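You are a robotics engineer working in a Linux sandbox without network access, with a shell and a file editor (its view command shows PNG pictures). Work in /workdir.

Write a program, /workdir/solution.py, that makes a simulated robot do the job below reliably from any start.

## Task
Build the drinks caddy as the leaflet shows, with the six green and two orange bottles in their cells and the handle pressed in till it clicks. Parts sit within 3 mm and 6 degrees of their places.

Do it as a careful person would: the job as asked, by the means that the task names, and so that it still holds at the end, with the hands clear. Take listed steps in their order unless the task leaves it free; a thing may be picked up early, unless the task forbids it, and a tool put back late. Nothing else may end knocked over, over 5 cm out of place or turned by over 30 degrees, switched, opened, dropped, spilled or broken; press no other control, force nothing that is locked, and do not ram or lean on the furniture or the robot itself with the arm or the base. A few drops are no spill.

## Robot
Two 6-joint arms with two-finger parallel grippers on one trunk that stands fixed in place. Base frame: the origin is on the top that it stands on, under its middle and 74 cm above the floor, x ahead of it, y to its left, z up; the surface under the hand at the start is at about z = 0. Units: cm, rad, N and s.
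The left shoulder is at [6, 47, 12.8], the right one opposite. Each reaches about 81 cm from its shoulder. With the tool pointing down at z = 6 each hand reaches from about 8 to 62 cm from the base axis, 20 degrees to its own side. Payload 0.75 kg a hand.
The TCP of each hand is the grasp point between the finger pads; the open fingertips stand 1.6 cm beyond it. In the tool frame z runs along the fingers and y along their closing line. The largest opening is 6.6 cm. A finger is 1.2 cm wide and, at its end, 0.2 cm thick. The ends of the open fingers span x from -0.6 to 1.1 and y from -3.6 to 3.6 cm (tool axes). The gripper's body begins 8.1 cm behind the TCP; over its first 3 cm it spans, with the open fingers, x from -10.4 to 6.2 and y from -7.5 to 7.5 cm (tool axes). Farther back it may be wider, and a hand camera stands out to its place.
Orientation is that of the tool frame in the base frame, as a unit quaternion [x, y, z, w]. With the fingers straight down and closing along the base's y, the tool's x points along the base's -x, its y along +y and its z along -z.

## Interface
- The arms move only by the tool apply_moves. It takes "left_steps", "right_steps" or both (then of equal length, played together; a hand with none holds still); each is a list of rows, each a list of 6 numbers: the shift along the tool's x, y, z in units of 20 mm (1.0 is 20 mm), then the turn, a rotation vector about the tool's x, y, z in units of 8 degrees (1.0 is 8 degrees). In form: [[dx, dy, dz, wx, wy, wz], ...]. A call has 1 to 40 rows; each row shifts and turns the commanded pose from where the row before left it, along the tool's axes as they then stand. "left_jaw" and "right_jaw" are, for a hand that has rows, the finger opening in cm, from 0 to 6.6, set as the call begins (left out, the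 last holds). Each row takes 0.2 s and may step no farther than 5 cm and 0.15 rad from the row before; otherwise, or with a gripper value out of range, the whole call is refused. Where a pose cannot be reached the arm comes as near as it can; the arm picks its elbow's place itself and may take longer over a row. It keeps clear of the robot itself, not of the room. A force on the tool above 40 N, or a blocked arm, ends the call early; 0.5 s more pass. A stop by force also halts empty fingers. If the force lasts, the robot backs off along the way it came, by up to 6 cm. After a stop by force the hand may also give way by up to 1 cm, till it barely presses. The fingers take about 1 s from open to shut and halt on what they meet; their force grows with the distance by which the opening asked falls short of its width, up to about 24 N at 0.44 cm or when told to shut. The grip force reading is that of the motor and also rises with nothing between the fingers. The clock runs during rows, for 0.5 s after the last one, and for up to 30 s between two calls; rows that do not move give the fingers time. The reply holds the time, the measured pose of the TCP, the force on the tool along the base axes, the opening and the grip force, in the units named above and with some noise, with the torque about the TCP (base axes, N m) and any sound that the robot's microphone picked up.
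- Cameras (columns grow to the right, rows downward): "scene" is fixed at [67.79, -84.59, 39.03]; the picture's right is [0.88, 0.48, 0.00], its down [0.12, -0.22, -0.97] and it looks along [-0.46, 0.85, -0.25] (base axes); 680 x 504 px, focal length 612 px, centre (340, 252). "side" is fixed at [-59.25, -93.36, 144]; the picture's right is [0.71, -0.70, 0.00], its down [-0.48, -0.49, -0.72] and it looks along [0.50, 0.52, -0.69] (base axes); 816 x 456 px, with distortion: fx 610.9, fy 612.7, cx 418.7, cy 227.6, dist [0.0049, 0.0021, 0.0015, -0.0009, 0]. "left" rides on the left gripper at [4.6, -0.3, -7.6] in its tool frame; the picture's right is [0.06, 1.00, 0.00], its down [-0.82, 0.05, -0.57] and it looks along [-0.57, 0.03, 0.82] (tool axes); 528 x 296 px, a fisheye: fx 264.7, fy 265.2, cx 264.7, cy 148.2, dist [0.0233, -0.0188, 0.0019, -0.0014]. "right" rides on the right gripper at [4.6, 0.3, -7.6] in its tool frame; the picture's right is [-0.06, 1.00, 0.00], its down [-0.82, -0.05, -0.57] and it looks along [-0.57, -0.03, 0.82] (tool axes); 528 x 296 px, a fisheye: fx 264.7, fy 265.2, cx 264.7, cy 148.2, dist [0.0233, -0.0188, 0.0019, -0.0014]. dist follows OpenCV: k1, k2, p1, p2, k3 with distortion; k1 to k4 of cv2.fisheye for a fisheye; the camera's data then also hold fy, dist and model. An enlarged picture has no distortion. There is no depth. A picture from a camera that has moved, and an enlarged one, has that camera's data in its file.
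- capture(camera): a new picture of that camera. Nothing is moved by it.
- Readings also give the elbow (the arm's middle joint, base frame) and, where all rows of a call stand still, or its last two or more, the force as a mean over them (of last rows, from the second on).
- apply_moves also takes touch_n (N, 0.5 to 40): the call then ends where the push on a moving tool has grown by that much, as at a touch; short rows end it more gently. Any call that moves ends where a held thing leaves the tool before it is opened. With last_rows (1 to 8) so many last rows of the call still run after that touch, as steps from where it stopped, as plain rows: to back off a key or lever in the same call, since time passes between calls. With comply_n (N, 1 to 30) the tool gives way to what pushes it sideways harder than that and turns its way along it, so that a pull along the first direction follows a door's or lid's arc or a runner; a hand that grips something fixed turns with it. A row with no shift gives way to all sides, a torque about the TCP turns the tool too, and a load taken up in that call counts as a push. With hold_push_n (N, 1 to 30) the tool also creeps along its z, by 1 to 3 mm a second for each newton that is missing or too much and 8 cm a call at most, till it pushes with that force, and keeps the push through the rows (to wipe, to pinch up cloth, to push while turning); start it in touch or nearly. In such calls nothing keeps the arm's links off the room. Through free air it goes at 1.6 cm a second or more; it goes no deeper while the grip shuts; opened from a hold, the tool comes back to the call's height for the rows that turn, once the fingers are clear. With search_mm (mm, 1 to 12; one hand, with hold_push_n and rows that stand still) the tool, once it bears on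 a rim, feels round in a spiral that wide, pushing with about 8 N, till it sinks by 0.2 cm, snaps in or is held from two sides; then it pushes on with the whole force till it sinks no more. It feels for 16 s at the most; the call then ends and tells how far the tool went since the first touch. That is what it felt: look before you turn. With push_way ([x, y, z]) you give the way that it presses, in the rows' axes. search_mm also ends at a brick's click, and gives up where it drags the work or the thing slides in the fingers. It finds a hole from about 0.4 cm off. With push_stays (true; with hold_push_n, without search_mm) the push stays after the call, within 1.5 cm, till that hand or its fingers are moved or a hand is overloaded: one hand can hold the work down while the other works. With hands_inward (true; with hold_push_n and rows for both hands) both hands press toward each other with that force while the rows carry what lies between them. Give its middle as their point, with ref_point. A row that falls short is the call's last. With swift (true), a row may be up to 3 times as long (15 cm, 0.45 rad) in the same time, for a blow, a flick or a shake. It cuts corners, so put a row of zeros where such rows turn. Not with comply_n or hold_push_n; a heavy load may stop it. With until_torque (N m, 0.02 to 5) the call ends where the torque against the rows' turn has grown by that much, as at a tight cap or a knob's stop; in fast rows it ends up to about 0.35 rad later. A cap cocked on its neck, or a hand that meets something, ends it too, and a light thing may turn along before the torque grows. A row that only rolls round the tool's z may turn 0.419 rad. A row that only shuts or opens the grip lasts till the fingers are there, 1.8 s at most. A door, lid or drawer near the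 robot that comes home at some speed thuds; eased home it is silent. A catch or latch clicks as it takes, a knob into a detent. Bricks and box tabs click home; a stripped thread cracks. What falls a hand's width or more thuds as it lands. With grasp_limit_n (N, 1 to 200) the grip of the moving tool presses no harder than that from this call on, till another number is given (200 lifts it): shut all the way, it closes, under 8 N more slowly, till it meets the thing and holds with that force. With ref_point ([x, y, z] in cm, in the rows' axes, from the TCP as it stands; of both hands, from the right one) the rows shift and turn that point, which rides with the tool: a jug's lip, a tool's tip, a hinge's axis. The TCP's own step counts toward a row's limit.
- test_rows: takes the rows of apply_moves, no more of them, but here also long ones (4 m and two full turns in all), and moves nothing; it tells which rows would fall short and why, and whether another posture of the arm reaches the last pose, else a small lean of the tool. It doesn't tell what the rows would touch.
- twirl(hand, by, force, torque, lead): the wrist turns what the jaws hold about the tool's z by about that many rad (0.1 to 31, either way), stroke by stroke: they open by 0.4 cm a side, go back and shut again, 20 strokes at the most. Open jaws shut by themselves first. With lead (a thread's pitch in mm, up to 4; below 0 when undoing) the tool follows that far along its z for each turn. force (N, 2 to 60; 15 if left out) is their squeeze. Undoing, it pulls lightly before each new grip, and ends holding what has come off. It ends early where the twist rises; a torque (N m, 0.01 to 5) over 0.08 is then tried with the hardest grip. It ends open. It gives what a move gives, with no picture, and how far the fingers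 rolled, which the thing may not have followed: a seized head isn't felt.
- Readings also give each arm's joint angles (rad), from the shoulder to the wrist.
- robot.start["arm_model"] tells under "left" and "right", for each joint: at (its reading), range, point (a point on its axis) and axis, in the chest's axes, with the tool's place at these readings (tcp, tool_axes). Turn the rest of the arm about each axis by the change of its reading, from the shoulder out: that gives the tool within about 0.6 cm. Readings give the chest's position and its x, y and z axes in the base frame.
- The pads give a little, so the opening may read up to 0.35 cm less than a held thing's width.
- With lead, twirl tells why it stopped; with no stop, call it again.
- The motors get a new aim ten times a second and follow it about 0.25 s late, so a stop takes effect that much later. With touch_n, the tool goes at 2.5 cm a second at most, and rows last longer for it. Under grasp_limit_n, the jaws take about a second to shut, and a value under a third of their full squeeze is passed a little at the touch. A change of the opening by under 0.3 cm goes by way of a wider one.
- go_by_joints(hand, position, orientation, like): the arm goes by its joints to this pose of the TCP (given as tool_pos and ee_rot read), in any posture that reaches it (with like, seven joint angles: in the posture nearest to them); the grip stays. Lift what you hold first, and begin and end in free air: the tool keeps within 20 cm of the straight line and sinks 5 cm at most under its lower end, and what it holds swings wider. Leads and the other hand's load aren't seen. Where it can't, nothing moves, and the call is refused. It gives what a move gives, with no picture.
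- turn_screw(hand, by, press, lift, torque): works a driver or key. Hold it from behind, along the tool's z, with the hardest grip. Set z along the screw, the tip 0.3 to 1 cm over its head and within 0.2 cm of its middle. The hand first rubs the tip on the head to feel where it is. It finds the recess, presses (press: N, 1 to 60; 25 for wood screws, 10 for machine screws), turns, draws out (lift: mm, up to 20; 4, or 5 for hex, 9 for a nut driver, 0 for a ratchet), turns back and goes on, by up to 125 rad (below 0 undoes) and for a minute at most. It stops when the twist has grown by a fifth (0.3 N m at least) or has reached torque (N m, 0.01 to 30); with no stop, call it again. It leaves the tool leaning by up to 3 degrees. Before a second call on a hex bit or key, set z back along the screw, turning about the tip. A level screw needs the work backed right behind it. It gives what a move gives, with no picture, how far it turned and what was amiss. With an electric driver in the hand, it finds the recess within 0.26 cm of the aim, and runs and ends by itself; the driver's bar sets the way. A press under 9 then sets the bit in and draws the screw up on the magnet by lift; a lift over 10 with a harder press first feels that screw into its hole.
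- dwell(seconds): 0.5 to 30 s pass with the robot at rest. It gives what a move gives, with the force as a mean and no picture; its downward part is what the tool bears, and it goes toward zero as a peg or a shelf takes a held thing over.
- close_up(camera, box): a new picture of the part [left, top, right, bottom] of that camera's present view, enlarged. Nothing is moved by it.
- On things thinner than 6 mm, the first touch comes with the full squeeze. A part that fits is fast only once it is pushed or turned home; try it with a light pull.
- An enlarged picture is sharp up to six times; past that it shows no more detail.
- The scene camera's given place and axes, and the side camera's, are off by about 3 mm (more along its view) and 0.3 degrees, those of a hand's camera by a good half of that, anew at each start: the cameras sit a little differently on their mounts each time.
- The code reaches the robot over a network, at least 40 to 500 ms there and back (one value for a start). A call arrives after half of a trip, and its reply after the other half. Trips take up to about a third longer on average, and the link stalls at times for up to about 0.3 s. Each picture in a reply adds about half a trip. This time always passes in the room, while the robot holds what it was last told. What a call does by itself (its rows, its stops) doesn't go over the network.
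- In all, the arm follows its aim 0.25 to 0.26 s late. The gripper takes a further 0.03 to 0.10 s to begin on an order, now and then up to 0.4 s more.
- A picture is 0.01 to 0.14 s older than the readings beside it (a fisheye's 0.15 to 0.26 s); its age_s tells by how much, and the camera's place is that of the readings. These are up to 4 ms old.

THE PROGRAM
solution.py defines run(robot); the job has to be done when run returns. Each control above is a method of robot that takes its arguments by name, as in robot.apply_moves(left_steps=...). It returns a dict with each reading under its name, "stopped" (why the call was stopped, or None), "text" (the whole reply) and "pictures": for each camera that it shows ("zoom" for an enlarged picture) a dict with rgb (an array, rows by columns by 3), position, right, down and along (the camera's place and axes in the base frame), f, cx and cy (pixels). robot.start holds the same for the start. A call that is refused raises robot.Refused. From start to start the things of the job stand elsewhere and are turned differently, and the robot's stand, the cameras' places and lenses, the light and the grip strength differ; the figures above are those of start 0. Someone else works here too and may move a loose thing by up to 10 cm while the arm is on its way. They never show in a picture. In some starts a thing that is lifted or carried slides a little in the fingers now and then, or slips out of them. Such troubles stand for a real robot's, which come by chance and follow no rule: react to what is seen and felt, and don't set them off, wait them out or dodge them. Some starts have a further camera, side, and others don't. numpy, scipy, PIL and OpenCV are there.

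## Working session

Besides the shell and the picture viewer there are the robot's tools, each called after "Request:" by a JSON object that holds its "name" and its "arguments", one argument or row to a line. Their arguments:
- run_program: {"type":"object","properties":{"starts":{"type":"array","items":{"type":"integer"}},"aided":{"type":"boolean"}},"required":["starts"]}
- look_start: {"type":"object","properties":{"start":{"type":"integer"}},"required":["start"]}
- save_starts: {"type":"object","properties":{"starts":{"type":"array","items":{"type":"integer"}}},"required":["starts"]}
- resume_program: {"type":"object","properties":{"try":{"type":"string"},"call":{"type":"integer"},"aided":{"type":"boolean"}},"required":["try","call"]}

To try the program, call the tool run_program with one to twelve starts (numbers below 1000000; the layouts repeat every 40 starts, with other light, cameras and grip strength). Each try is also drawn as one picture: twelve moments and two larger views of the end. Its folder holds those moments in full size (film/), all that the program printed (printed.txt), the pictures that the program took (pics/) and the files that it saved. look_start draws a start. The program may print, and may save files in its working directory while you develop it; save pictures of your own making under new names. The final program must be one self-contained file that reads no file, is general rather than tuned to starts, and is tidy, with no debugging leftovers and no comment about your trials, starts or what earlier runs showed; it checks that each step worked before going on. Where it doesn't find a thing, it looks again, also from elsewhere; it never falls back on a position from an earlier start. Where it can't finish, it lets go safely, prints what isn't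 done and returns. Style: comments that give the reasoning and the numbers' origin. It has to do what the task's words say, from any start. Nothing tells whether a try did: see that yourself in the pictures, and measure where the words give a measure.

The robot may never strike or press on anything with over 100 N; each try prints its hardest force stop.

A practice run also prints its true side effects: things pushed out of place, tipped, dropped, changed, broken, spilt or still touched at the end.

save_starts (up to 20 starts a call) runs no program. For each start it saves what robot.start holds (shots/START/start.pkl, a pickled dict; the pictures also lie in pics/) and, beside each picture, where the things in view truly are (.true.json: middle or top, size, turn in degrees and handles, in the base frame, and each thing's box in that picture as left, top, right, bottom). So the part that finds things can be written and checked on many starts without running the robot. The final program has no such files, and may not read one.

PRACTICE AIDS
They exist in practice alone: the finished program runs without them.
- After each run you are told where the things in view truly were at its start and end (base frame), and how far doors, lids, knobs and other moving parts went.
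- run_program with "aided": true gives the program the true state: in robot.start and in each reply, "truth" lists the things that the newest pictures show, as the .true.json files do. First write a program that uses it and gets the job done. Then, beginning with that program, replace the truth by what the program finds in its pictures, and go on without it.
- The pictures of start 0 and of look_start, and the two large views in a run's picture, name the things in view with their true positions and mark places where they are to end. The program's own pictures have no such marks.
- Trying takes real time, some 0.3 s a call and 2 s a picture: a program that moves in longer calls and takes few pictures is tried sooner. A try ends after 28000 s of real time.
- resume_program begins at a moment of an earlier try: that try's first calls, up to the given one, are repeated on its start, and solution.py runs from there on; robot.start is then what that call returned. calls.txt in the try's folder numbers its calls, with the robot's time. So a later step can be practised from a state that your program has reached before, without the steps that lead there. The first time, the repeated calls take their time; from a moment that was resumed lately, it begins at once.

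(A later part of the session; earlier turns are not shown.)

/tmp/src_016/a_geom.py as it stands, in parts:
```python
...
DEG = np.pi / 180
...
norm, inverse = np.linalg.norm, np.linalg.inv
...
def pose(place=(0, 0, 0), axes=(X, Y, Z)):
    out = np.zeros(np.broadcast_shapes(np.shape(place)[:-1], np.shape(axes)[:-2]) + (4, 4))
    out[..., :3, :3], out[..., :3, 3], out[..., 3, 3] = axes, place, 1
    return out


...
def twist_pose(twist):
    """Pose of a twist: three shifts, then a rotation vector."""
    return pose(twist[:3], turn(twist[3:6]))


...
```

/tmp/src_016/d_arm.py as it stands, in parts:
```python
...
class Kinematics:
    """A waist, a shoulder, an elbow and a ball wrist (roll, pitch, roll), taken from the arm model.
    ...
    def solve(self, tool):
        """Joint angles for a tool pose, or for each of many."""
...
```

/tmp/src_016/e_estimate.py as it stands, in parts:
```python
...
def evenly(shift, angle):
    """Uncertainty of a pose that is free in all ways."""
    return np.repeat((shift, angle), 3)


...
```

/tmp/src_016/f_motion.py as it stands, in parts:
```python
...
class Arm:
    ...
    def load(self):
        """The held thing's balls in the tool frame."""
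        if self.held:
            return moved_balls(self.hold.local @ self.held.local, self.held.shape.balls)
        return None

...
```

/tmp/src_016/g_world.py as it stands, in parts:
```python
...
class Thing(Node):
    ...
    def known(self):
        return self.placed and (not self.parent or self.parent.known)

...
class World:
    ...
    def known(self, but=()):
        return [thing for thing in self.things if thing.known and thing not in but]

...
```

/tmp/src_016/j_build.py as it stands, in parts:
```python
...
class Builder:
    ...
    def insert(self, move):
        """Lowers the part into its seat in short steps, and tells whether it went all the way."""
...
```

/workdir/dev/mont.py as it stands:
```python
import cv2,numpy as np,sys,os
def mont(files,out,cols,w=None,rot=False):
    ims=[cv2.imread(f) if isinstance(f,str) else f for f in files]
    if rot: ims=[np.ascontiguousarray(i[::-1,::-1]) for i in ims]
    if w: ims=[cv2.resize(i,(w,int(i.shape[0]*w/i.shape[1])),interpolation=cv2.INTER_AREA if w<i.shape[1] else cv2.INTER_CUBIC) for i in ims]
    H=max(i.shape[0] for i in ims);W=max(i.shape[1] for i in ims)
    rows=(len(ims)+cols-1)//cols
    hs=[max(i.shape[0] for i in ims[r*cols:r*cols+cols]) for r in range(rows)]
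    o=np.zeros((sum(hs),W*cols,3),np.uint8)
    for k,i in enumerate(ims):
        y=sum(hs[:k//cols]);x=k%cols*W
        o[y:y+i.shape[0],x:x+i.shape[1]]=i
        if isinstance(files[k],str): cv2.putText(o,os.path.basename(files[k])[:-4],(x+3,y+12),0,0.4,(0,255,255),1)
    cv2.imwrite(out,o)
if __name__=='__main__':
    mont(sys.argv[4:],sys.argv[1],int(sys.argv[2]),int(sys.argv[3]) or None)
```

Request:
{"name": "run_program", "arguments": {
  "starts": [83,84,86,91,94,102,105,111,98,118,82,88],
  "aided": true
}}

```text
start 83: the program ran to its end; ended at 998 s after 493 calls; force stops 0; side effects: none; picture: runs/016_start83/film.png
truly, at the start (base frame, cm): drinks caddy middle [23.7, 12.2, 3.5], turned -4.0 degrees; long divider middle [47.7, 37.6, 4.3], turned -86.0 degrees; short divider middle [29.7, 36.4, 4.3], turned -86.0 degrees; short divider middle [35.7, 36.8, 4.3], turned -86.0 degrees; short divider middle [41.7, 37.2, 4.3], turned -86.0 degrees; lime soda bottle middle [50.3, -33.3, 7.6], turned 21.0 degrees; lime soda bottle middle [63.6, -5.7, 7.6], turned -35.0 degrees; lime soda bottle middle [15.0, -30.1, 7.6], turned -9.0 degrees; orange soda bottle middle [35.8, -6.7, 7.6], turned -64.0 degrees; lime soda bottle middle [43.4, -46.0, 7.6], turned 19.0 degrees; lime soda bottle middle [14.3, -1.9, 7.6], turned -97.0 degrees; lime soda bottle middle [20.7, -10.2, 7.6], turned 12.0 degrees; orange soda bottle middle [36.4, -23.0, 7.6], turned -166.0 degrees; caddy handle middle [50.4, 0.6, 11.2], turned -95.0 degrees; handle holder middle [50.4, 0.6, 2.0], turned -95.0 degrees; divider holder middle [38.7, 37.0, 1.3], turned -86.0 degrees
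truly, at the end (base frame, cm): drinks caddy middle [23.7, 12.3, 3.5], turned -4.0 degrees; long divider middle [23.7, 12.3, 4.6], turned -4.0 degrees; short divider middle [23.7, 12.3, 4.6], turned -94.0 degrees; short divider middle [17.4, 12.7, 4.6], turned -94.0 degrees; short divider middle [30.0, 11.8, 4.6], turned -94.0 degrees; lime soda bottle middle [14.0, 10.0, 8.7], turned 55.0 degrees; lime soda bottle middle [20.8, 15.8, 8.7], turned -32.0 degrees; lime soda bottle middle [20.3, 9.4, 8.7], turned -21.0 degrees; orange soda bottle middle [33.6, 14.7, 8.7], turned -121.0 degrees; lime soda bottle middle [26.7, 9.0, 8.7], turned 81.0 degrees; lime soda bottle middle [27.2, 15.4, 8.7], turned -48.0 degrees; lime soda bottle middle [14.4, 16.2, 8.7], turned -60.0 degrees; orange soda bottle middle [33.0, 8.5, 8.7], turned 167.0 degrees; caddy handle middle [23.7, 12.3, 13.4], turned -4.0 degrees; divider holder middle [38.5, 37.0, 1.3], turned -86.0 degrees
The caddy is built.

start 84: the program ran to its end; ended at 1843 s after 815 calls; force stops 0; side effects: none; picture: runs/016_start84/film.png
truly, at the start (base frame, cm): drinks caddy middle [31.0, 12.4, 3.5], turned -80.0 degrees; long divider middle [37.0, 43.1, 4.3], turned -83.0 degrees; short divider middle [19.1, 41.0, 4.3], turned -83.0 degrees; short divider middle [25.0, 41.7, 4.3], turned -83.0 degrees; short divider middle [31.0, 42.4, 4.3], turned -83.0 degrees; lime soda bottle middle [50.6, -28.7, 7.6], turned 157.0 degrees; lime soda bottle middle [28.4, -9.2, 7.6], turned 50.0 degrees; lime soda bottle middle [5.7, -19.0, 7.6], turned 84.0 degrees; orange soda bottle middle [34.1, -46.8, 7.6], turned 154.0 degrees; lime soda bottle middle [12.7, 0.7, 7.6], turned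 41.0 degrees; lime soda bottle middle [34.7, -18.3, 7.6], turned -93.0 degrees; lime soda bottle middle [41.2, -28.6, 7.6], turned 2.0 degrees; orange soda bottle middle [17.1, -36.3, 7.6], turned -94.0 degrees; caddy handle middle [48.7, 1.4, 11.2], turned -95.0 degrees; handle holder middle [48.7, 1.4, 2.0], turned -95.0 degrees; divider holder middle [28.0, 42.0, 1.3], turned -83.0 degrees
truly, at the end (base frame, cm): drinks caddy middle [30.9, 12.4, 3.5], turned -81.0 degrees; long divider middle [30.9, 12.4, 4.6], turned -80.0 degrees; short divider middle [29.9, 18.8, 4.6], turned 9.0 degrees; short divider middle [30.9, 12.5, 4.6], turned -171.0 degrees; short divider middle [32.0, 6.1, 4.6], turned -171.0 degrees; lime soda bottle middle [27.4, 15.1, 8.7], turned 158.0 degrees; lime soda bottle middle [32.5, 22.5, 8.7], turned 82.0 degrees; lime soda bottle middle [33.4, 16.2, 8.7], turned 56.0 degrees; orange soda bottle middle [35.7, 3.5, 8.7], turned -159.0 degrees; lime soda bottle middle [26.3, 21.4, 8.7], turned 73.0 degrees; lime soda bottle middle [28.3, 8.8, 8.7], turned -61.0 degrees; lime soda bottle middle [34.7, 9.9, 8.7], turned 67.0 degrees; orange soda bottle middle [29.4, 2.6, 8.7], turned -33.0 degrees; caddy handle middle [30.9, 12.4, 13.4], turned -81.0 degrees; divider holder middle [27.9, 42.0, 1.3], turned -84.0 degrees
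Setback: the orange bottle isn't where it was
Setback: the green bottle isn't where it was
Setback: the orange bottle isn't where it was
Setback: the orange bottle isn't where it was
Setback: the orange bottle isn't where it was
Setback: the right arm can't reach that far
Setback: the right arm can't reach that far
Setback: the orange bottle isn't where it was
The caddy is built.

start 86: the program ran to its end; ended at 1100 s after 494 calls; force stops 0; side effects: none; picture: runs/016_start86/film.png
truly, at the start (base frame, cm): drinks caddy middle [37.9, 14.9, 3.5], turned -92.0 degrees; long divider middle [37.1, 51.5, 4.3], turned -63.0 degrees; short divider middle [21.1, 43.3, 4.3], turned -63.0 degrees; short divider middle [26.4, 46.1, 4.3], turned -63.0 degrees; short divider middle [31.8, 48.8, 4.3], turned -63.0 degrees; lime soda bottle middle [57.2, -10.2, 7.6], turned 129.0 degrees; lime soda bottle middle [12.7, -29.1, 7.6], turned 8.0 degrees; lime soda bottle middle [28.9, -10.0, 7.6], turned 56.0 degrees; orange soda bottle middle [33.4, -21.2, 7.6], turned -18.0 degrees; lime soda bottle middle [22.3, 22.0, 7.6], turned 161.0 degrees; lime soda bottle middle [37.8, -7.8, 7.6], turned -30.0 degrees; lime soda bottle middle [65.5, 11.1, 7.6], turned 5.0 degrees; orange soda bottle middle [15.3, -20.6, 7.6], turned 49.0 degrees; caddy handle middle [51.5, 12.0, 11.2], turned -90.0 degrees; divider holder middle [29.1, 47.4, 1.3], turned -63.0 degrees; caddy leaflet middle [63.8, 51.9, 13.3], turned -94.0 degrees
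truly, at the end (base frame, cm): drinks caddy middle [37.8, 14.9, 3.5], turned -92.0 degrees; long divider middle [37.8, 14.9, 4.6], turned -92.0 degrees; short divider middle [37.7, 8.5, 4.6], turned 178.0 degrees; short divider middle [37.8, 14.9, 4.6], turned -2.0 degrees; short divider middle [38.0, 21.3, 4.6], turned -2.0 degrees; lime soda bottle middle [34.5, 12.0, 8.7], turned 134.0 degrees; lime soda bottle middle [40.9, 11.6, 8.7], turned -32.0 degrees; lime soda bottle middle [34.7, 18.0, 8.7], turned 61.0 degrees; orange soda bottle middle [34.4, 5.6, 8.7], turned 2.0 degrees; lime soda bottle middle [41.4, 24.3, 8.7], turned -179.0 degrees; lime soda bottle middle [41.3, 18.1, 8.7], turned -10.0 degrees; lime soda bottle middle [35.0, 24.6, 8.7], turned -4.0 degrees; orange soda bottle middle [40.7, 5.4, 8.7], turned 25.0 degrees; caddy handle middle [37.8, 14.9, 13.4], turned -92.0 degrees; divider holder middle [29.0, 47.4, 1.3], turned -63.0 degrees
The caddy is built.

start 91: the program ran to its end; ended at 1060 s after 532 calls; force stops 0; side effects: none; picture: runs/016_start91/film.png
truly, at the start (base frame, cm): drinks caddy middle [27.0, 15.0, 3.5], turned -10.0 degrees; long divider middle [46.6, 36.0, 4.3], turned -95.0 degrees; short divider middle [28.7, 37.6, 4.3], turned -95.0 degrees; short divider middle [34.7, 37.1, 4.3], turned -95.0 degrees; short divider middle [40.6, 36.5, 4.3], turned -95.0 degrees; lime soda bottle middle [31.6, -26.1, 7.6], turned 84.0 degrees; lime soda bottle middle [36.7, -12.0, 7.6], turned 62.0 degrees; lime soda bottle middle [52.9, -37.1, 7.6], turned -58.0 degrees; orange soda bottle middle [12.8, -27.7, 7.6], turned 169.0 degrees; lime soda bottle middle [13.3, -2.1, 7.6], turned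 162.0 degrees; lime soda bottle middle [36.3, -1.1, 7.6], turned 78.0 degrees; lime soda bottle middle [65.2, 7.3, 7.6], turned -88.0 degrees; orange soda bottle middle [29.1, -53.2, 7.6], turned -22.0 degrees; caddy handle middle [52.9, -4.7, 11.2], turned -81.0 degrees; handle holder middle [52.9, -4.7, 2.0], turned -81.0 degrees; divider holder middle [37.7, 36.8, 1.3], turned -95.0 degrees
truly, at the end (base frame, cm): drinks caddy middle [27.0, 15.0, 3.5], turned -10.0 degrees; long divider middle [27.0, 15.0, 4.6], turned -10.0 degrees; short divider middle [27.1, 15.0, 4.6], turned -100.0 degrees; short divider middle [20.8, 16.1, 4.6], turned -100.0 degrees; short divider middle [33.3, 13.9, 4.6], turned -100.0 degrees; lime soda bottle middle [23.4, 12.6, 8.7], turned 111.0 degrees; lime soda bottle middle [29.7, 11.3, 8.7], turned 105.0 degrees; lime soda bottle middle [17.1, 13.8, 8.7], turned 16.0 degrees; orange soda bottle middle [37.0, 16.4, 8.7], turned -118.0 degrees; lime soda bottle middle [30.7, 17.5, 8.7], turned -174.0 degrees; lime soda bottle middle [24.4, 18.6, 8.7], turned 90.0 degrees; lime soda bottle middle [18.3, 19.8, 8.7], turned -133.0 degrees; orange soda bottle middle [35.9, 10.2, 8.7], turned 66.0 degrees; caddy handle middle [27.0, 15.0, 13.4], turned -10.0 degrees; divider holder middle [37.6, 36.8, 1.3], turned -95.0 degrees
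The caddy is built.

start 94: the program ran to its end; ended at 1392 s after 563 calls; force stops 0; side effects: none; picture: runs/016_start94/film.png
truly, at the start (base frame, cm): drinks caddy middle [37.9, 15.7, 3.5], turned -87.0 degrees; long divider middle [43.9, 46.2, 4.3], turned -114.0 degrees; short divider middle [27.5, 53.6, 4.3], turned -114.0 degrees; short divider middle [33.0, 51.2, 4.3], turned -114.0 degrees; short divider middle [38.5, 48.7, 4.3], turned -114.0 degrees; lime soda bottle middle [64.1, 0.5, 7.6], turned -89.0 degrees; lime soda bottle middle [20.8, 4.3, 7.6], turned 170.0 degrees; lime soda bottle middle [28.5, -26.7, 7.6], turned -111.0 degrees; orange soda bottle middle [19.5, -8.6, 7.6], turned -57.0 degrees; lime soda bottle middle [29.5, -8.2, 7.6], turned 164.0 degrees; lime soda bottle middle [7.6, -16.0, 7.6], turned 142.0 degrees; lime soda bottle middle [38.1, -28.0, 7.6], turned 179.0 degrees; orange soda bottle middle [21.1, -37.3, 7.6], turned 141.0 degrees; caddy handle middle [52.9, 9.6, 11.2], turned -96.0 degrees; handle holder middle [52.9, 9.6, 2.0], turned -96.0 degrees; divider holder middle [35.7, 49.9, 1.3], turned -114.0 degrees
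truly, at the end (base frame, cm): drinks caddy middle [37.8, 15.7, 3.5], turned -87.0 degrees; long divider middle [37.8, 15.7, 4.6], turned 93.0 degrees; short divider middle [38.2, 9.3, 4.6], turned -177.0 degrees; short divider middle [37.5, 22.1, 4.6], turned -177.0 degrees; short divider middle [37.9, 15.7, 4.6], turned -178.0 degrees; lime soda bottle middle [34.3, 25.1, 8.7], turned 11.0 degrees; lime soda bottle middle [41.0, 18.9, 8.7], turned -165.0 degrees; lime soda bottle middle [34.9, 12.6, 8.7], turned -56.0 degrees; orange soda bottle middle [35.2, 5.8, 8.7], turned -47.0 degrees; lime soda bottle middle [34.6, 18.8, 8.7], turned -171.0 degrees; lime soda bottle middle [40.6, 25.4, 8.7], turned -163.0 degrees; lime soda bottle middle [41.2, 12.7, 8.7], turned 144.0 degrees; orange soda bottle middle [41.5, 6.2, 8.7], turned 163.0 degrees; caddy handle middle [37.8, 15.7, 13.4], turned -87.0 degrees; divider holder middle [35.6, 50.0, 1.3], turned -115.0 degrees
The caddy is built.

start 102: the program ran to its end; ended at 1121 s after 539 calls; force stops 0; side effects: none; picture: runs/016_start102/film.png
truly, at the start (base frame, cm): drinks caddy middle [29.9, -0.3, 3.5], turned 102.0 degrees; long divider middle [34.6, 30.3, 4.3], turned -78.0 degrees; short divider middle [17.0, 26.6, 4.3], turned -78.0 degrees; short divider middle [22.9, 27.8, 4.3], turned -78.0 degrees; short divider middle [28.8, 29.1, 4.3], turned -78.0 degrees; lime soda bottle middle [20.4, -54.2, 7.6], turned -166.0 degrees; lime soda bottle middle [10.1, -15.3, 7.6], turned 130.0 degrees; lime soda bottle middle [56.8, -36.2, 7.6], turned -125.0 degrees; orange soda bottle middle [44.8, -37.7, 7.6], turned -10.0 degrees; lime soda bottle middle [41.2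, -25.9, 7.6], turned -147.0 degrees; lime soda bottle middle [46.5, -58.1, 7.6], turned -103.0 degrees; lime soda bottle middle [14.7, -24.0, 7.6], turned 162.0 degrees; orange soda bottle middle [23.4, -24.5, 7.6], turned -97.0 degrees; caddy handle middle [56.1, -11.8, 11.2], turned -87.0 degrees; divider holder middle [25.8, 28.4, 1.3], turned -78.0 degrees; handle holder middle [56.1, -11.8, 2.0], turned -87.0 degrees
truly, at the end (base frame, cm): drinks caddy middle [29.8, -0.2, 3.5], turned 102.0 degrees; long divider middle [29.9, -0.2, 4.6], turned -78.0 degrees; short divider middle [28.5, 6.0, 4.6], turned -168.0 degrees; short divider middle [31.1, -6.5, 4.6], turned -168.0 degrees; short divider middle [29.9, -0.2, 4.6], turned 12.0 degrees; lime soda bottle middle [24.7, 8.5, 8.7], turned -72.0 degrees; lime soda bottle middle [26.0, 2.3, 8.7], turned 119.0 degrees; lime soda bottle middle [31.0, 9.9, 8.7], turned -90.0 degrees; orange soda bottle middle [35.0, -8.8, 8.7], turned 39.0 degrees; lime soda bottle middle [33.6, -2.6, 8.7], turned -128.0 degrees; lime soda bottle middle [27.4, -4.0, 8.7], turned -24.0 degrees; lime soda bottle middle [32.4, 3.7, 8.7], turned 152.0 degrees; orange soda bottle middle [28.8, -10.0, 8.7], turned -93.0 degrees; caddy handle middle [29.8, -0.2, 13.4], turned -78.0 degrees; divider holder middle [25.8, 28.5, 1.3], turned -78.0 degrees
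The caddy is built.

start 105: the program ran to its end; ended at 1460 s after 579 calls; force stops 0; side effects: none; picture: runs/016_start105/film.png
truly, at the start (base frame, cm): drinks caddy middle [29.6, -1.2, 3.5], turned -91.0 degrees; long divider middle [34.6, 32.2, 4.3], turned -124.0 degrees; short divider middle [19.6, 42.2, 4.3], turned -124.0 degrees; short divider middle [24.6, 38.9, 4.3], turned -124.0 degrees; short divider middle [29.6, 35.5, 4.3], turned -124.0 degrees; lime soda bottle middle [61.6, -19.4, 7.6], turned -5.0 degrees; lime soda bottle middle [15.2, -10.4, 7.6], turned -42.0 degrees; lime soda bottle middle [15.0, -19.9, 7.6], turned 141.0 degrees; orange soda bottle middle [34.8, -41.0, 7.6], turned 2.0 degrees; lime soda bottle middle [26.1, -50.8, 7.6], turned -43.0 degrees; lime soda bottle middle [42.3, -21.8, 7.6], turned 14.0 degrees; lime soda bottle middle [47.8, -33.8, 7.6], turned 167.0 degrees; orange soda bottle middle [24.5, -29.1, 7.6], turned 50.0 degrees; caddy handle middle [50.9, 2.0, 11.2], turned -71.0 degrees; handle holder middle [50.9, 2.0, 2.0], turned -71.0 degrees; divider holder middle [27.1, 37.2, 1.3], turned -124.0 degrees
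truly, at the end (base frame, cm): drinks caddy middle [29.5, -1.0, 3.5], turned -91.0 degrees; long divider middle [29.5, -1.0, 4.6], turned 89.0 degrees; short divider middle [29.6, 5.3, 4.6], turned -1.0 degrees; short divider middle [29.4, -7.5, 4.6], turned 179.0 degrees; short divider middle [29.5, -1.0, 4.6], turned -1.0 degrees; lime soda bottle middle [61.6, -19.4, 7.6], turned -5.0 degrees; lime soda bottle middle [26.4, -4.1, 8.7], turned -66.0 degrees; lime soda bottle middle [26.4, 2.3, 8.7], turned 133.0 degrees; orange soda bottle middle [34.8, -41.0, 7.6], turned 2.0 degrees; lime soda bottle middle [32.8, 2.1, 8.7], turned 22.0 degrees; lime soda bottle middle [32.7, -4.2, 8.7], turned 36.0 degrees; lime soda bottle middle [26.6, 8.7, 8.7], turned -141.0 degrees; orange soda bottle middle [24.5, -29.1, 7.6], turned 50.0 degrees; caddy handle middle [50.9, 2.0, 11.2], turned -71.0 degrees; divider holder middle [26.9, 37.3, 1.3], turned -123.0 degrees
Setback: the orange bottle isn't where it was
Setback: the orange bottle isn't where it was
Setback: the orange bottle isn't where it was
Setback: the orange bottle isn't where it was
Setback: the orange bottle isn't where it was
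Setback: the orange bottle isn't where it was
Setback: the orange bottle isn't where it was
Setback: the orange bottle isn't where it was
Setback: the orange bottle isn't where it was
Setback: the orange bottle isn't where it was
Setback: the orange bottle isn't where it was
Setback: the orange bottle isn't where it was
Setback: the orange bottle isn't where it was
Setback: the orange bottle isn't where it was
Not in place: handle, green bottle, orange bottle, orange bottle

start 111: the program ran to its end; ended at 1055 s after 521 calls; force stops 0; side effects: none; picture: runs/016_start111/film.png
truly, at the start (base frame, cm): drinks caddy middle [24.8, 8.0, 3.5], turned -13.0 degrees; long divider middle [48.8, 39.0, 4.3], turned -79.0 degrees; short divider middle [31.1, 35.6, 4.3], turned -79.0 degrees; short divider middle [37.0, 36.7, 4.3], turned -79.0 degrees; short divider middle [42.9, 37.9, 4.3], turned -79.0 degrees; lime soda bottle middle [51.9, -27.4, 7.6], turned 14.0 degrees; lime soda bottle middle [50.0, -41.4, 7.6], turned 19.0 degrees; lime soda bottle middle [24.7, -11.1, 7.6], turned 67.0 degrees; orange soda bottle middle [66.9, 1.7, 7.6], turned -151.0 degrees; lime soda bottle middle [13.7, -11.4, 7.6], turned -132.0 degrees; lime soda bottle middle [24.5, -21.5, 7.6], turned -134.0 degrees; lime soda bottle middle [33.4, -9.4, 7.6], turned 154.0 degrees; orange soda bottle middle [20.1, -49.3, 7.6], turned -46.0 degrees; caddy handle middle [49.5, 2.2, 11.2], turned -79.0 degrees; divider holder middle [39.9, 37.3, 1.3], turned -79.0 degrees
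truly, at the end (base frame, cm): drinks caddy middle [24.8, 8.1, 3.5], turned -13.0 degrees; long divider middle [24.8, 8.1, 4.6], turned -13.0 degrees; short divider middle [31.0, 6.6, 4.6], turned -103.0 degrees; short divider middle [18.5, 9.5, 4.6], turned -103.0 degrees; short divider middle [24.8, 8.1, 4.6], turned -103.0 degrees; lime soda bottle middle [16.2, 13.2, 8.7], turned 54.0 degrees; lime soda bottle middle [27.2, 4.2, 8.7], turned 73.0 degrees; lime soda bottle middle [22.4, 11.8, 8.7], turned 92.0 degrees; orange soda bottle middle [34.9, 8.9, 8.7], turned -97.0 degrees; lime soda bottle middle [28.6, 10.4, 8.7], turned -107.0 degrees; lime soda bottle middle [14.9, 7.1, 8.7], turned -109.0 degrees; lime soda bottle middle [20.7, 5.7, 8.7], turned 119.0 degrees; orange soda bottle middle [33.6, 2.8, 8.7], turned -24.0 degrees; caddy handle middle [24.8, 8.1, 13.4], turned -13.0 degrees; divider holder middle [39.7, 37.3, 1.3], turned -79.0 degrees
The caddy is built.

start 98: the program ran to its end; ended at 1212 s after 491 calls; force stops 0; side effects: none; picture: runs/016_start98/film.png
truly, at the start (base frame, cm): drinks caddy middle [25.0, -4.2, 3.5], turned 157.0 degrees; long divider middle [37.4, 35.7, 4.3], turned -77.0 degrees; short divider middle [19.8, 31.8, 4.3], turned -77.0 degrees; short divider middle [25.7, 33.1, 4.3], turned -77.0 degrees; short divider middle [31.6, 34.4, 4.3], turned -77.0 degrees; lime soda bottle middle [29.2, -30.1, 7.6], turned 27.0 degrees; lime soda bottle middle [42.2, -24.3, 7.6], turned -52.0 degrees; lime soda bottle middle [61.0, -38.0, 7.6], turned 58.0 degrees; orange soda bottle middle [55.7, -21.3, 7.6], turned 46.0 degrees; lime soda bottle middle [48.7, -35.4, 7.6], turned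 16.0 degrees; lime soda bottle middle [32.8, -53.4, 7.6], turned 145.0 degrees; lime soda bottle middle [30.4, -43.0, 7.6], turned 86.0 degrees; orange soda bottle middle [13.6, -25.6, 7.6], turned -48.0 degrees; caddy handle middle [49.6, 2.2, 11.2], turned -102.0 degrees; handle holder middle [49.6, 2.2, 2.0], turned -102.0 degrees; divider holder middle [28.6, 33.8, 1.3], turned -77.0 degrees
truly, at the end (base frame, cm): drinks caddy middle [25.0, -4.0, 3.5], turned 157.0 degrees; long divider middle [25.0, -4.0, 4.6], turned -23.0 degrees; short divider middle [25.0, -4.1, 4.6], turned 67.0 degrees; short divider middle [19.1, -1.5, 4.6], turned -113.0 degrees; short divider middle [30.9, -6.5, 4.6], turned -113.0 degrees; lime soda bottle middle [29.3, -2.3, 8.7], turned 57.0 degrees; lime soda bottle middle [21.0, -5.7, 8.7], turned 23.0 degrees; lime soda bottle middle [17.4, 2.7, 8.7], turned 133.0 degrees; orange soda bottle middle [35.2, -4.7, 8.7], turned 121.0 degrees; lime soda bottle middle [23.3, 0.2, 8.7], turned 121.0 degrees; lime soda bottle middle [14.9, -3.1, 8.7], turned -126.0 degrees; lime soda bottle middle [26.7, -8.2, 8.7], turned 146.0 degrees; orange soda bottle middle [32.7, -10.8, 8.7], turned -94.0 degrees; caddy handle middle [25.0, -4.0, 13.4], turned 157.0 degrees; divider holder middle [28.6, 33.8, 1.3], turned -77.0 degrees
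The caddy is built.

start 118: the program ran to its end; ended at 1323 s after 543 calls; force stops 0; side effects: none; picture: runs/016_start118/film.png
truly, at the start (base frame, cm): drinks caddy middle [25.8, 1.4, 3.5], turned -162.0 degrees; long divider middle [43.0, 35.1, 4.3], turned -66.0 degrees; short divider middle [26.5, 27.9, 4.3], turned -66.0 degrees; short divider middle [32.0, 30.3, 4.3], turned -66.0 degrees; short divider middle [37.5, 32.7, 4.3], turned -66.0 degrees; lime soda bottle middle [42.2, -39.1, 7.6], turned 61.0 degrees; lime soda bottle middle [5.6, -21.5, 7.6], turned -41.0 degrees; lime soda bottle middle [51.3, -49.6, 7.6], turned -73.0 degrees; orange soda bottle middle [34.2, -60.5, 7.6], turned 135.0 degrees; lime soda bottle middle [19.0, -17.3, 7.6], turned 136.0 degrees; lime soda bottle middle [39.1, -16.1, 7.6], turned 4.0 degrees; lime soda bottle middle [24.4, -38.7, 7.6], turned -148.0 degrees; orange soda bottle middle [29.1, -18.8, 7.6], turned -137.0 degrees; caddy handle middle [54.9, -8.5, 11.2], turned -74.0 degrees; handle holder middle [54.9, -8.5, 2.0], turned -74.0 degrees; divider holder middle [34.8, 31.5, 1.3], turned -66.0 degrees
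truly, at the end (base frame, cm): drinks caddy middle [25.8, 1.4, 3.5], turned -162.0 degrees; long divider middle [25.8, 1.4, 4.6], turned 18.0 degrees; short divider middle [32.0, 3.4, 4.6], turned -72.0 degrees; short divider middle [19.8, -0.6, 4.6], turned -72.0 degrees; short divider middle [25.8, 1.4, 4.6], turned -72.0 degrees; lime soda bottle middle [23.8, -2.6, 8.7], turned 116.0 degrees; lime soda bottle middle [21.9, 3.4, 8.7], turned -61.0 degrees; lime soda bottle middle [28.1, 5.5, 8.7], turned -3.0 degrees; orange soda bottle middle [17.6, -4.5, 8.7], turned -124.0 degrees; lime soda bottle middle [35.8, 1.2, 8.7], turned 131.0 degrees; lime soda bottle middle [29.8, -0.4, 8.7], turned 30.0 degrees; lime soda bottle middle [34.0, 7.4, 8.7], turned -107.0 degrees; orange soda bottle middle [15.9, 1.7, 8.7], turned -110.0 degrees; caddy handle middle [25.8, 1.4, 13.4], turned 18.0 degrees; divider holder middle [34.7, 31.5, 1.3], turned -66.0 degrees
Setback: the orange bottle isn't where it was
The caddy is built.

start 82: the program ran to its end; ended at 1196 s after 523 calls; force stops 0; side effects: none; picture: runs/016_start82/film.png
truly, at the start (base frame, cm): drinks caddy middle [39.0, -0.1, 3.5], turned -89.0 degrees; long divider middle [40.4, 29.8, 4.3], turned -76.0 degrees; short divider middle [22.9, 25.5, 4.3], turned -76.0 degrees; short divider middle [28.7, 26.9, 4.3], turned -76.0 degrees; short divider middle [34.6, 28.4, 4.3], turned -76.0 degrees; lime soda bottle middle [61.7, -27.0, 7.6], turned 74.0 degrees; lime soda bottle middle [24.6, -2.8, 7.6], turned -69.0 degrees; lime soda bottle middle [37.4, -25.6, 7.6], turned 101.0 degrees; orange soda bottle middle [58.2, -39.0, 7.6], turned -91.0 degrees; lime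 soda bottle middle [33.1, -39.4, 7.6], turned 137.0 degrees; lime soda bottle middle [15.3, -7.4, 7.6], turned 91.0 degrees; lime soda bottle middle [24.9, -52.8, 7.6], turned -11.0 degrees; orange soda bottle middle [19.5, -34.7, 7.6], turned -68.0 degrees; caddy handle middle [52.2, -10.6, 11.2], turned -87.0 degrees; handle holder middle [52.2, -10.6, 2.0], turned -87.0 degrees; divider holder middle [31.6, 27.6, 1.3], turned -76.0 degrees
truly, at the end (base frame, cm): drinks caddy middle [38.9, 0.0, 3.5], turned -89.0 degrees; long divider middle [39.0, 0.0, 4.6], turned -89.0 degrees; short divider middle [38.8, 6.4, 4.6], turned -179.0 degrees; short divider middle [39.0, -6.3, 4.6], turned 1.0 degrees; short divider middle [39.0, 0.0, 4.6], turned 1.0 degrees; lime soda bottle middle [42.2, 3.3, 8.7], turned 53.0 degrees; lime soda bottle middle [41.9, 9.5, 8.7], turned -46.0 degrees; lime soda bottle middle [42.2, -3.1, 8.7], turned 109.0 degrees; orange soda bottle middle [42.4, -9.6, 8.7], turned -52.0 degrees; lime soda bottle middle [36.0, -3.2, 8.7], turned 176.0 degrees; lime soda bottle middle [35.5, 9.6, 8.7], turned 130.0 degrees; lime soda bottle middle [35.7, 3.2, 8.7], turned 73.0 degrees; orange soda bottle middle [36.1, -9.5, 8.7], turned -59.0 degrees; caddy handle middle [38.9, 0.0, 13.4], turned -89.0 degrees; divider holder middle [31.5, 27.6, 1.3], turned -76.0 degrees
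The caddy is built.

start 88: the program ran to its end; ended at 1284 s after 564 calls; force stops 0; side effects: none; picture: runs/016_start88/film.png
truly, at the start (base frame, cm): drinks caddy middle [31.8, 18.2, 3.5], turned 92.0 degrees; long divider middle [49.6, 45.7, 4.3], turned -83.0 degrees; short divider middle [31.7, 43.6, 4.3], turned -83.0 degrees; short divider middle [37.7, 44.3, 4.3], turned -83.0 degrees; short divider middle [43.6, 45.0, 4.3], turned -83.0 degrees; lime soda bottle middle [39.3, -2.9, 7.6], turned 11.0 degrees; lime soda bottle middle [18.9, -28.9, 7.6], turned 80.0 degrees; lime soda bottle middle [34.7, -29.5, 7.6], turned 179.0 degrees; orange soda bottle middle [14.9, -15.0, 7.6], turned 164.0 degrees; lime soda bottle middle [41.0, -16.1, 7.6], turned -75.0 degrees; lime soda bottle middle [47.4, -29.8, 7.6], turned 145.0 degrees; lime soda bottle middle [30.2, -8.7, 7.6], turned 175.0 degrees; orange soda bottle middle [17.4, 8.2, 7.6], turned 17.0 degrees; caddy handle middle [50.7, 5.5, 11.2], turned -89.0 degrees; handle holder middle [50.7, 5.5, 2.0], turned -89.0 degrees; divider holder middle [40.7, 44.7, 1.3], turned -83.0 degrees
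truly, at the end (base frame, cm): drinks caddy middle [31.8, 18.2, 3.5], turned 92.0 degrees; long divider middle [31.8, 18.1, 4.6], turned -88.0 degrees; short divider middle [31.6, 24.5, 4.6], turned 2.0 degrees; short divider middle [31.8, 18.1, 4.6], turned 2.0 degrees; short divider middle [32.1, 11.8, 4.6], turned 2.0 degrees; lime soda bottle middle [35.0, 21.6, 8.7], turned 23.0 degrees; lime soda bottle middle [28.5, 21.3, 8.7], turned 149.0 degrees; lime soda bottle middle [35.1, 15.1, 8.7], turned -81.0 degrees; orange soda bottle middle [28.7, 8.4, 8.7], turned 178.0 degrees; lime soda bottle middle [28.8, 14.9, 8.7], turned -74.0 degrees; lime soda bottle middle [34.8, 27.8, 8.7], turned -88.0 degrees; lime soda bottle middle [28.4, 27.5, 8.7], turned -160.0 degrees; orange soda bottle middle [35.4, 8.9, 8.7], turned 11.0 degrees; caddy handle middle [31.8, 18.2, 13.4], turned -88.0 degrees; divider holder middle [40.5, 44.6, 1.3], turned -83.0 degrees
Setback: the green bottle isn't where it was
The caddy is built.
```

```bash
cd /workdir
for s in 84 105 118 88; do echo == $s; grep -E "GONE|TROUBLE|JAM|STOP" runs/016_start$s/notes.txt | cut -c1-150 | head -24; done; echo; grep -E "JAM|STOP|GONE" runs/016_start{83,86,91,94,102,111,98,82}/notes.txt; cat > /tmp/t.py <<'EOF'
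import pickle,glob,numpy as np
L=pickle.load(open('runs/016_start84/log.pkl','rb'))
for n,a,r in L[20:24]: print(n,len(r.get('truth',[])),r.get('truth',[None])[:1])
import collections
for d in sorted(glob.glob('runs/016*')):
    L=pickle.load(open(d+'/log.pkl','rb'));T=collections.Counter();C=collections.Counter()
    for n,a,r in L[1:]: T[n]+=r['wall'][1]-r['wall'][0];C[n]+=1
    print(d,int(L[-1][2]['wall'][1]-L[1][2]['wall'][0]),{k:(C[k],int(T[k])) for k in T})
EOF
python3 /tmp/t.py
```

```text
== 84
[38] GONE orange bottle [ 17.12 -36.27   0.  ] [23  0 39]
[38] TROUBLE the orange bottle isn't where it was
[145] GONE green bottle [ 41.29 -28.79  -0.02] [21  0 37]
[145] TROUBLE the green bottle isn't where it was
[149] STOP ['t: 382.3', "left hand out of reach, approached as far as the arm can: row 20 (row 20: the arm can't take that pose from this posture; sho
[155] GONE orange bottle [ 17.2 -36.3   0. ] [12 46  0 37]
[190] GONE orange bottle [ 17.18 -36.3    0.  ] [23  0 39]
[190] TROUBLE the orange bottle isn't where it was
[297] GONE orange bottle [ 17.19 -36.25  -0.  ] [23  0 39]
[297] TROUBLE the orange bottle isn't where it was
[376] GONE orange bottle [ 17.19 -36.28   0.  ] [23  0 39]
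[376] TROUBLE the orange bottle isn't where it was
[431] TROUBLE the right arm can't reach that far
[437] GONE orange bottle [ 17.25 -36.28   0.  ] [23  0  0 38]
[438] TROUBLE the right arm can't reach that far
[695] GONE orange bottle [ 34.24 -46.88   0.  ] [49 59 25]
[695] TROUBLE the orange bottle isn't where it was
== 105
[183] GONE orange bottle [ 24.44 -29.02   0.02] [22  0 31]
[183] TROUBLE the orange bottle isn't where it was
[186] STOP ['t: 466.1', "left hand out of reach, approached as far as the arm can: row 19 (row 19: the arm can't take that pose from this posture; sho
[197] GONE orange bottle [ 24.43 -29.06   0.  ] [21  0 31]
[197] TROUBLE the orange bottle isn't where it was
[210] GONE orange bottle [ 24.42 -29.04   0.  ] [23  0 31]
[210] TROUBLE the orange bottle isn't where it was
[292] GONE orange bottle [ 24.42 -29.09   0.  ] [21  0 31]
[292] TROUBLE the orange bottle isn't where it was
[345] GONE orange bottle [ 24.45 -29.08   0.  ] [22  0 31]
[345] TROUBLE the orange bottle isn't where it was
[357] GONE orange bottle [ 24.44 -29.09   0.  ] [21  0 31]
[357] TROUBLE the orange bottle isn't where it was
[371] GONE orange bottle [ 24.46 -29.06   0.  ] [22  0 31]
[371] TROUBLE the orange bottle isn't where it was
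[385] GONE orange bottle [ 24.45 -29.09   0.  ] [21  0 31]
[385] TROUBLE the orange bottle isn't where it was
[398] GONE orange bottle [ 24.47 -29.08   0.  ] [22  0 31]
[398] TROUBLE the orange bottle isn't where it was
[411] GONE orange bottle [ 24.45 -29.07   0.  ] [21  0 31]
[411] TROUBLE the orange bottle isn't where it was
[424] GONE orange bottle [ 24.46 -29.1    0.  ] [22  0 31]
[424] TROUBLE the orange bottle isn't where it was
[438] GONE orange bottle [ 24.45 -29.09   0.  ] [21  0 31]
== 118
[69] GONE orange bottle [ 29.07 -18.72   0.01] [35  0 41]
[69] TROUBLE the orange bottle isn't where it was
== 88
[206] GONE green bottle [39.91 -2.78  0.  ] [14 56 23]
[206] TROUBLE the green bottle isn't where it was

apply_moves 15 [{'name': 'drinks caddy', 'centre': [31.0, 12.4, 3.5], 'size': [29.4, 13.8, 7.0], 'yaw': -80.0, 'tilt': 0, 'foot_top_z': [0.0, 7.0]}]
capture 15 [{'name': 'drinks caddy', 'centre': [31.0, 12.4, 3.5], 'size': [29.4, 13.8, 7.0], 'yaw': -80.0, 'tilt': 0, 'foot_top_z': [0.0, 7.0]}]
apply_moves 15 [{'name': 'drinks caddy', 'centre': [31.0, 12.4, 3.5], 'size': [29.4, 13.8, 7.0], 'yaw': -80.0, 'tilt': 0, 'foot_top_z': [0.0, 7.0]}]
capture 15 [{'name': 'drinks caddy', 'centre': [31.0, 12.4, 3.5], 'size': [29.4, 13.8, 7.0], 'yaw': -80.0, 'tilt': 0, 'foot_top_z': [0.0, 7.0]}]
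runs/016_start102 1330 {'go_by_joints': (2, 1), 'apply_moves': (340, 917), 'capture': (57, 84), 'close_up': (139, 200), 'test_rows': (1, 1)}
runs/016_start105 1637 {'go_by_joints': (3, 2), 'apply_moves': (337, 1069), 'capture': (127, 170), 'close_up': (109, 165), 'test_rows': (3, 1)}
runs/016_start111 1310 {'go_by_joints': (2, 1), 'apply_moves': (326, 916), 'capture': (52, 75), 'close_up': (140, 184), 'test_rows': (1, 0)}
runs/016_start118 1526 {'go_by_joints': (2, 1), 'apply_moves': (337, 1025), 'capture': (61, 105), 'close_up': (142, 252), 'test_rows': (1, 0)}
runs/016_start82 1399 {'go_by_joints': (2, 1), 'apply_moves': (323, 925), 'capture': (55, 93), 'close_up': (141, 243), 'test_rows': (2, 1)}
runs/016_start83 1245 {'go_by_joints': (2, 1), 'apply_moves': (307, 853), 'capture': (52, 65), 'close_up': (131, 168), 'test_rows': (1, 1)}
runs/016_start84 2009 {'go_by_joints': (3, 2), 'apply_moves': (473, 1369), 'capture': (180, 219), 'close_up': (154, 188), 'test_rows': (5, 2)}
runs/016_start86 1266 {'go_by_joints': (2, 1), 'apply_moves': (306, 843), 'capture': (50, 72), 'close_up': (133, 222), 'test_rows': (3, 2)}
runs/016_start88 1532 {'go_by_joints': (2, 1), 'apply_moves': (348, 1040), 'capture': (61, 97), 'close_up': (151, 253), 'test_rows': (2, 1)}
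runs/016_start91 1319 {'go_by_joints': (2, 1), 'apply_moves': (337, 903), 'capture': (53, 78), 'close_up': (139, 189), 'test_rows': (1, 1)}
runs/016_start94 1589 {'go_by_joints': (2, 1), 'apply_moves': (354, 1110), 'capture': (54, 94), 'close_up': (151, 259), 'test_rows': (2, 1)}
runs/016_start98 1431 {'go_by_joints': (2, 1), 'apply_moves': (304, 966), 'capture': (52, 93), 'close_up': (131, 243), 'test_rows': (2, 1)}
```

```bash
cd /workdir && cat > dev/events.py <<'EOF'
"""events.py RUNS: from the truth of aided runs, things that moved on the table by themselves, tilts; from notes, big slides"""
import pickle,sys,re,numpy as np
for d in sys.argv[1:]:
    L=pickle.load(open(d+'/log.pkl','rb'));known=[];last=None;out=[]
    tcps=[]
    for i,(n,a,r) in enumerate(L):
        if n=='apply_moves':
            for s in('left','right'):
                if a.get(s+'_jaw',1)==0: tcps.append(np.array(r[s+'_tool_pos']))
        if not r.get('pictures') : continue
        for t in r.get('truth',[]):
            if 'centre' not in t: continue
            c=np.array(t['centre'])
            if not any(k[0]==t['name'] and np.linalg.norm(k[1]-c)<1 for k in known):
                known.append((t['name'],c))
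                near=tcps and np.linalg.norm((tcps[-1]-c)[:2])<7.5
                if i>45 and not near or t.get('tilt',0)>7: out.append((i,t['name'],t['centre'],t.get('tilt')))
    H=[(l.split()[0],np.array(re.search(r'hold \[(.*)\]',l).group(1).split(),float)) for l in open(d+'/notes.txt') if 'hold [' in l]
    print(d,out,[(i,h.round(1).tolist()) for i,h in H if abs(h[:3]).max()>.5 or abs(h[3:]).max()>4][:4])
EOF
python3 dev/events.py runs/016* | cut -c1-600; grep STOP runs/016_start84/notes.txt; sed -n '/^\[42[0-9]\]/,/^\[445\]/p' runs/016_start84/notes.txt | grep -v track | cut -c1-200 | head -40
```

```text
runs/016_start102 [] []
runs/016_start105 [] []
runs/016_start111 [] []
runs/016_start118 [] []
runs/016_start82 [] []
runs/016_start83 [] []
runs/016_start84 [(428, 'lime soda bottle', [35.1, 11.1, 25.4], 18), (449, 'lime soda bottle', [41.3, -27.1, 11.1], 13)] [('[431]', [-0.6, 0.0, -0.1, 0.2, 17.4, 0.2]), ('[452]', [-0.8, 0.0, -0.1, 0.0, 30.1, 0.1]), ('[455]', [-0.8, 0.0, -0.1, 0.0, 30.1, 0.1]), ('[468]', [-0.8, 0.0, -0.1, -0.0, 30.0, 0.0])]
runs/016_start86 [] []
runs/016_start88 [] [('[115]', [0.0, 0.0, -0.1, -0.0, 4.4, -0.0]), ('[122]', [0.0, 0.0, -0.1, 0.1, 4.6, -0.0]), ('[133]', [0.0, 0.0, -0.1, 0.1, 4.6, 0.0])]
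runs/016_start91 [] []
runs/016_start94 [] []
runs/016_start98 [] []
[149] STOP ['t: 382.3', "left hand out of reach, approached as far as the arm can: row 20 (row 20: the arm can't take that pose from this posture; short by 1.6 cm and 0.052 rad)", "left joints allow a turn about the tool's z of: [3.316, -3.316]"] [ 0.3 -0.8 -2.2] 6.56
[420]   settle [ 0.17 -0.09  0.13] [ 0.33 -0.07  0.09]
[421]   settle [ 0.13 -0.01  0.14] [ 0.24 -0.    0.04]
[422]   settle [ 0.03 -0.01  0.02] [-0.01 -0.04  0.21]
[423] grip green bottle 2.84 [-0.03  0.   -0.02  0.    0.   -0.  ] [-0.02  0.03 -0.03  0.    0.   -0.  ]
[424]   route right 3 943.89 89.02 [2.05 5.  ] 1.97
[431]   miss [-3.55 -0.73 17.02 -0.37 17.53  0.74] hold [-0.62  0.03 -0.09  0.17 17.45  0.2 ]
[431] TROUBLE the right arm can't reach that far
[432]   route left 2 117.70 105.48 [5. 5.] 3.45
[437] GONE orange bottle [ 17.25 -36.28   0.  ] [23  0  0 38]
[437]   place orange 34.00 -47.00 -16.50 0.61
[437]   place orange 17.00 -36.00 -10.50 0.59
[437]   found? orange bottle 0.23 [ 17. -36.   0.] -10.50
[437]   place orange 36.00 -44.00 -10.50 0.33
[437]   found? orange bottle 0.47 [ 34.29 -46.84   0.  ] -10.50
[437]   lookouts 42 -0.04
[437]   route left 1 114.40 105.16 [5. 5.] 2.90
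[438] TROUBLE the right arm can't reach that far
[439]   route left 2 120.72 105.19 [5. 5.] 2.87
[444]   lookouts 16 -0.14
[444]   route left 2 123.59 104.74 [5. 5.] 3.29
[445]   route right 3 828.33 85.81 [5.   2.76] 2.76
```

```bash
cd /workdir && cat > /tmp/t.py <<'EOF'
import sys;sys.path.insert(0,'dev')
from common import *
def show(d,i,side,step=3):
    L=pickle.load(open(d+'/log.pkl','rb'));K=Kinematics(L[0][2]['arm_model'][side],np.array(L[0][2]['chest position']))
    j=i-1
    while side+'_tool_pos' not in L[j][2]: j-=1
    r=L[j][2];T=pose(r[side+'_tool_pos']-K.shoulder,Rotation.from_quat(r[side+'_ee_rot']).as_matrix());print(d,i,K.limits.T)
    for k,row in enumerate(L[i][1][side+'_steps']):
        T=T@twist_pose(np.array(row)*evenly(2,8*DEG))
        if k%step==0: print(k+1,K.solve(T),T[:3,3]+K.shoulder)
    print(L[i][2][side+'_joint angles'],L[i][2][side+'_width'])
show('runs/016_start84',149,'left');show('runs/016_start105',186,'left',6)
for i in(425,426): show('runs/016_start84',i,'right',6)
EOF
python3 /tmp/t.py; grep -h route runs/016*/notes.txt | awk '$5>4*$6+60' | cut -c1-100 | wc -l;  grep -h route runs/016*/notes.txt | wc -l; grep "MOVE" runs/016_start84/notes.txt | grep "^\[40\|^\[41"
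```

```text
runs/016_start84 149 [[-3.05 -1.82  0.4  -3.05  0.2  -3.05]
 [ 3.05  1.22  3.11  3.05  2.2   3.05]]
1 [-0.55 -0.33  2.28  0.11  1.31  0.85] [25.43 37.62 12.44]
4 [-0.53 -0.37  2.25  0.1   1.32  0.82] [26.23 37.51 13.99]
7 [-0.49 -0.44  2.18  0.1   1.33  0.75] [27.72 37.52 17.42]
10 [-0.44 -0.54  2.09  0.1   1.34  0.66] [29.13 38.11 22.78]
13 [-0.39 -0.66  1.98  0.1   1.35  0.55] [29.4  39.55 29.7 ]
16 [-0.32 -0.79  1.86  0.1   1.36  0.42] [27.7  41.72 37.28]
19 [-0.32 -0.91  1.74  0.14  1.38  0.26] [23.85 44.11 44.35]
22 [ 2.99 -0.78  1.63 -2.97  2.84  0.4 ] [18.55 46.11 49.94]
25 [ 3.02 -0.6   1.54 -2.98  2.76  0.28] [13.01 47.38 53.66]
28 [ 3.06 -0.47  1.48 -3.    2.7   0.19] [ 8.62 47.98 55.68]
31 [ 3.07 -0.41  1.45 -3.01  2.68  0.15] [ 6.42 48.17 56.45]
34 [ 3.07 -0.43  1.47 -3.    2.71  0.17] [ 7.34 48.08 55.75]
37 [ 3.08 -0.5   1.5  -2.99  2.79  0.24] [ 9.65 47.8  53.76]
40 [ 3.1  -0.62  1.54 -2.97  2.94  0.35] [12.87 47.45 50.16]
[0.469, -0.948, 0.0, 1.744, -0.278, 1.41, -0.127] 6.56
runs/016_start105 186 [[-3.05 -1.82  0.4  -3.05  0.2  -3.05]
 [ 3.05  1.22  3.11  3.05  2.2   3.05]]
1 [-0.34 -0.25  2.18 -0.02  1.17 -1.33] [31.45 37.6  12.69]
7 [-0.31 -0.38  2.09 -0.    1.21 -1.16] [33.29 38.3  19.15]
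13 [-0.24 -0.65  1.89  0.03  1.27 -0.8 ] [32.16 41.05 33.66]
19 [ 3.11 -0.9   1.67  2.93  2.83 -0.51] [22.37 45.25 48.17]
25 [ 3.06 -0.51  1.51 -3.    2.72  0.08] [10.04 47.82 55.08]
31 [ 3.07 -0.41  1.47 -2.99  2.7   0.18] [ 6.29 48.29 55.97]
37 [ 3.09 -0.57  1.53 -2.96  2.89  0.32] [11.37 47.63 51.32]
[0.368, -0.935, 0.0, 1.721, -0.22, 1.356, 0.572] 6.61
runs/016_start84 425 [[-3.05 -1.82  0.4  -3.05  0.2  -3.05]
 [ 3.05  1.22  3.11  3.05  2.2   3.05]]
1 [0.09 0.21 1.72 0.86 1.52 1.14] [ 41.14 -28.76  17.58]
7 [0.05 0.03 1.53 0.87 1.82 1.36] [ 37.08 -30.46  30.38]
13 [0.08 0.04 1.52 0.85 1.81 1.3 ] [ 37.07 -29.85  30.06]
19 [0.13 0.05 1.5  0.8  1.8  1.13] [ 37.18 -28.77  29.45]
25 [0.22 0.05 1.45 0.71 1.77 0.85] [ 36.99 -27.09  29.38]
31 [0.33 0.06 1.39 0.6  1.73 0.48] [ 36.75 -24.87  29.6 ]
37 [0.46 0.06 1.32 0.47 1.69 0.05] [ 36.43 -22.18  30.35]
[0.531, 0.044, 0.0, 1.279, 0.377, 1.67, -0.164] 2.76
runs/016_start84 426 [[-3.05 -1.82  0.4  -3.05  0.2  -3.05]
 [ 3.05  1.22  3.11  3.05  2.2   3.05]]
1 [ 0.55  0.04  1.27  0.35  1.66 -0.24] [ 35.8  -20.48  31.74]
7 [ 0.7   0.05  1.18  0.2   1.61 -0.72] [ 35.06 -17.21  33.71]
13 [ 0.85  0.06  1.1   0.05  1.57 -1.2 ] [ 33.84 -13.92  36.38]
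19 [ 0.99  0.06  1.02 -0.09  1.52 -1.65] [ 32.14 -10.96  39.46]
25 [ 1.1   0.07  0.94 -0.22  1.49 -2.03] [30.19 -8.6  42.55]
31 [ 1.2   0.07  0.89 -0.31  1.46 -2.34] [28.32 -6.98 45.22]
37 [ 1.26  0.08  0.85 -0.38  1.44 -2.55] [26.91 -6.03 47.13]
[1.299, 0.073, 0.0, 0.859, -0.419, 1.424, -2.597] 2.72
35
1123
[411] MOVE green bottle right 4.93 [ 41.26 -28.69] [34.88  9.67] [ 0.   0.  14.6] [-0.77  0.   -0.64] False
```

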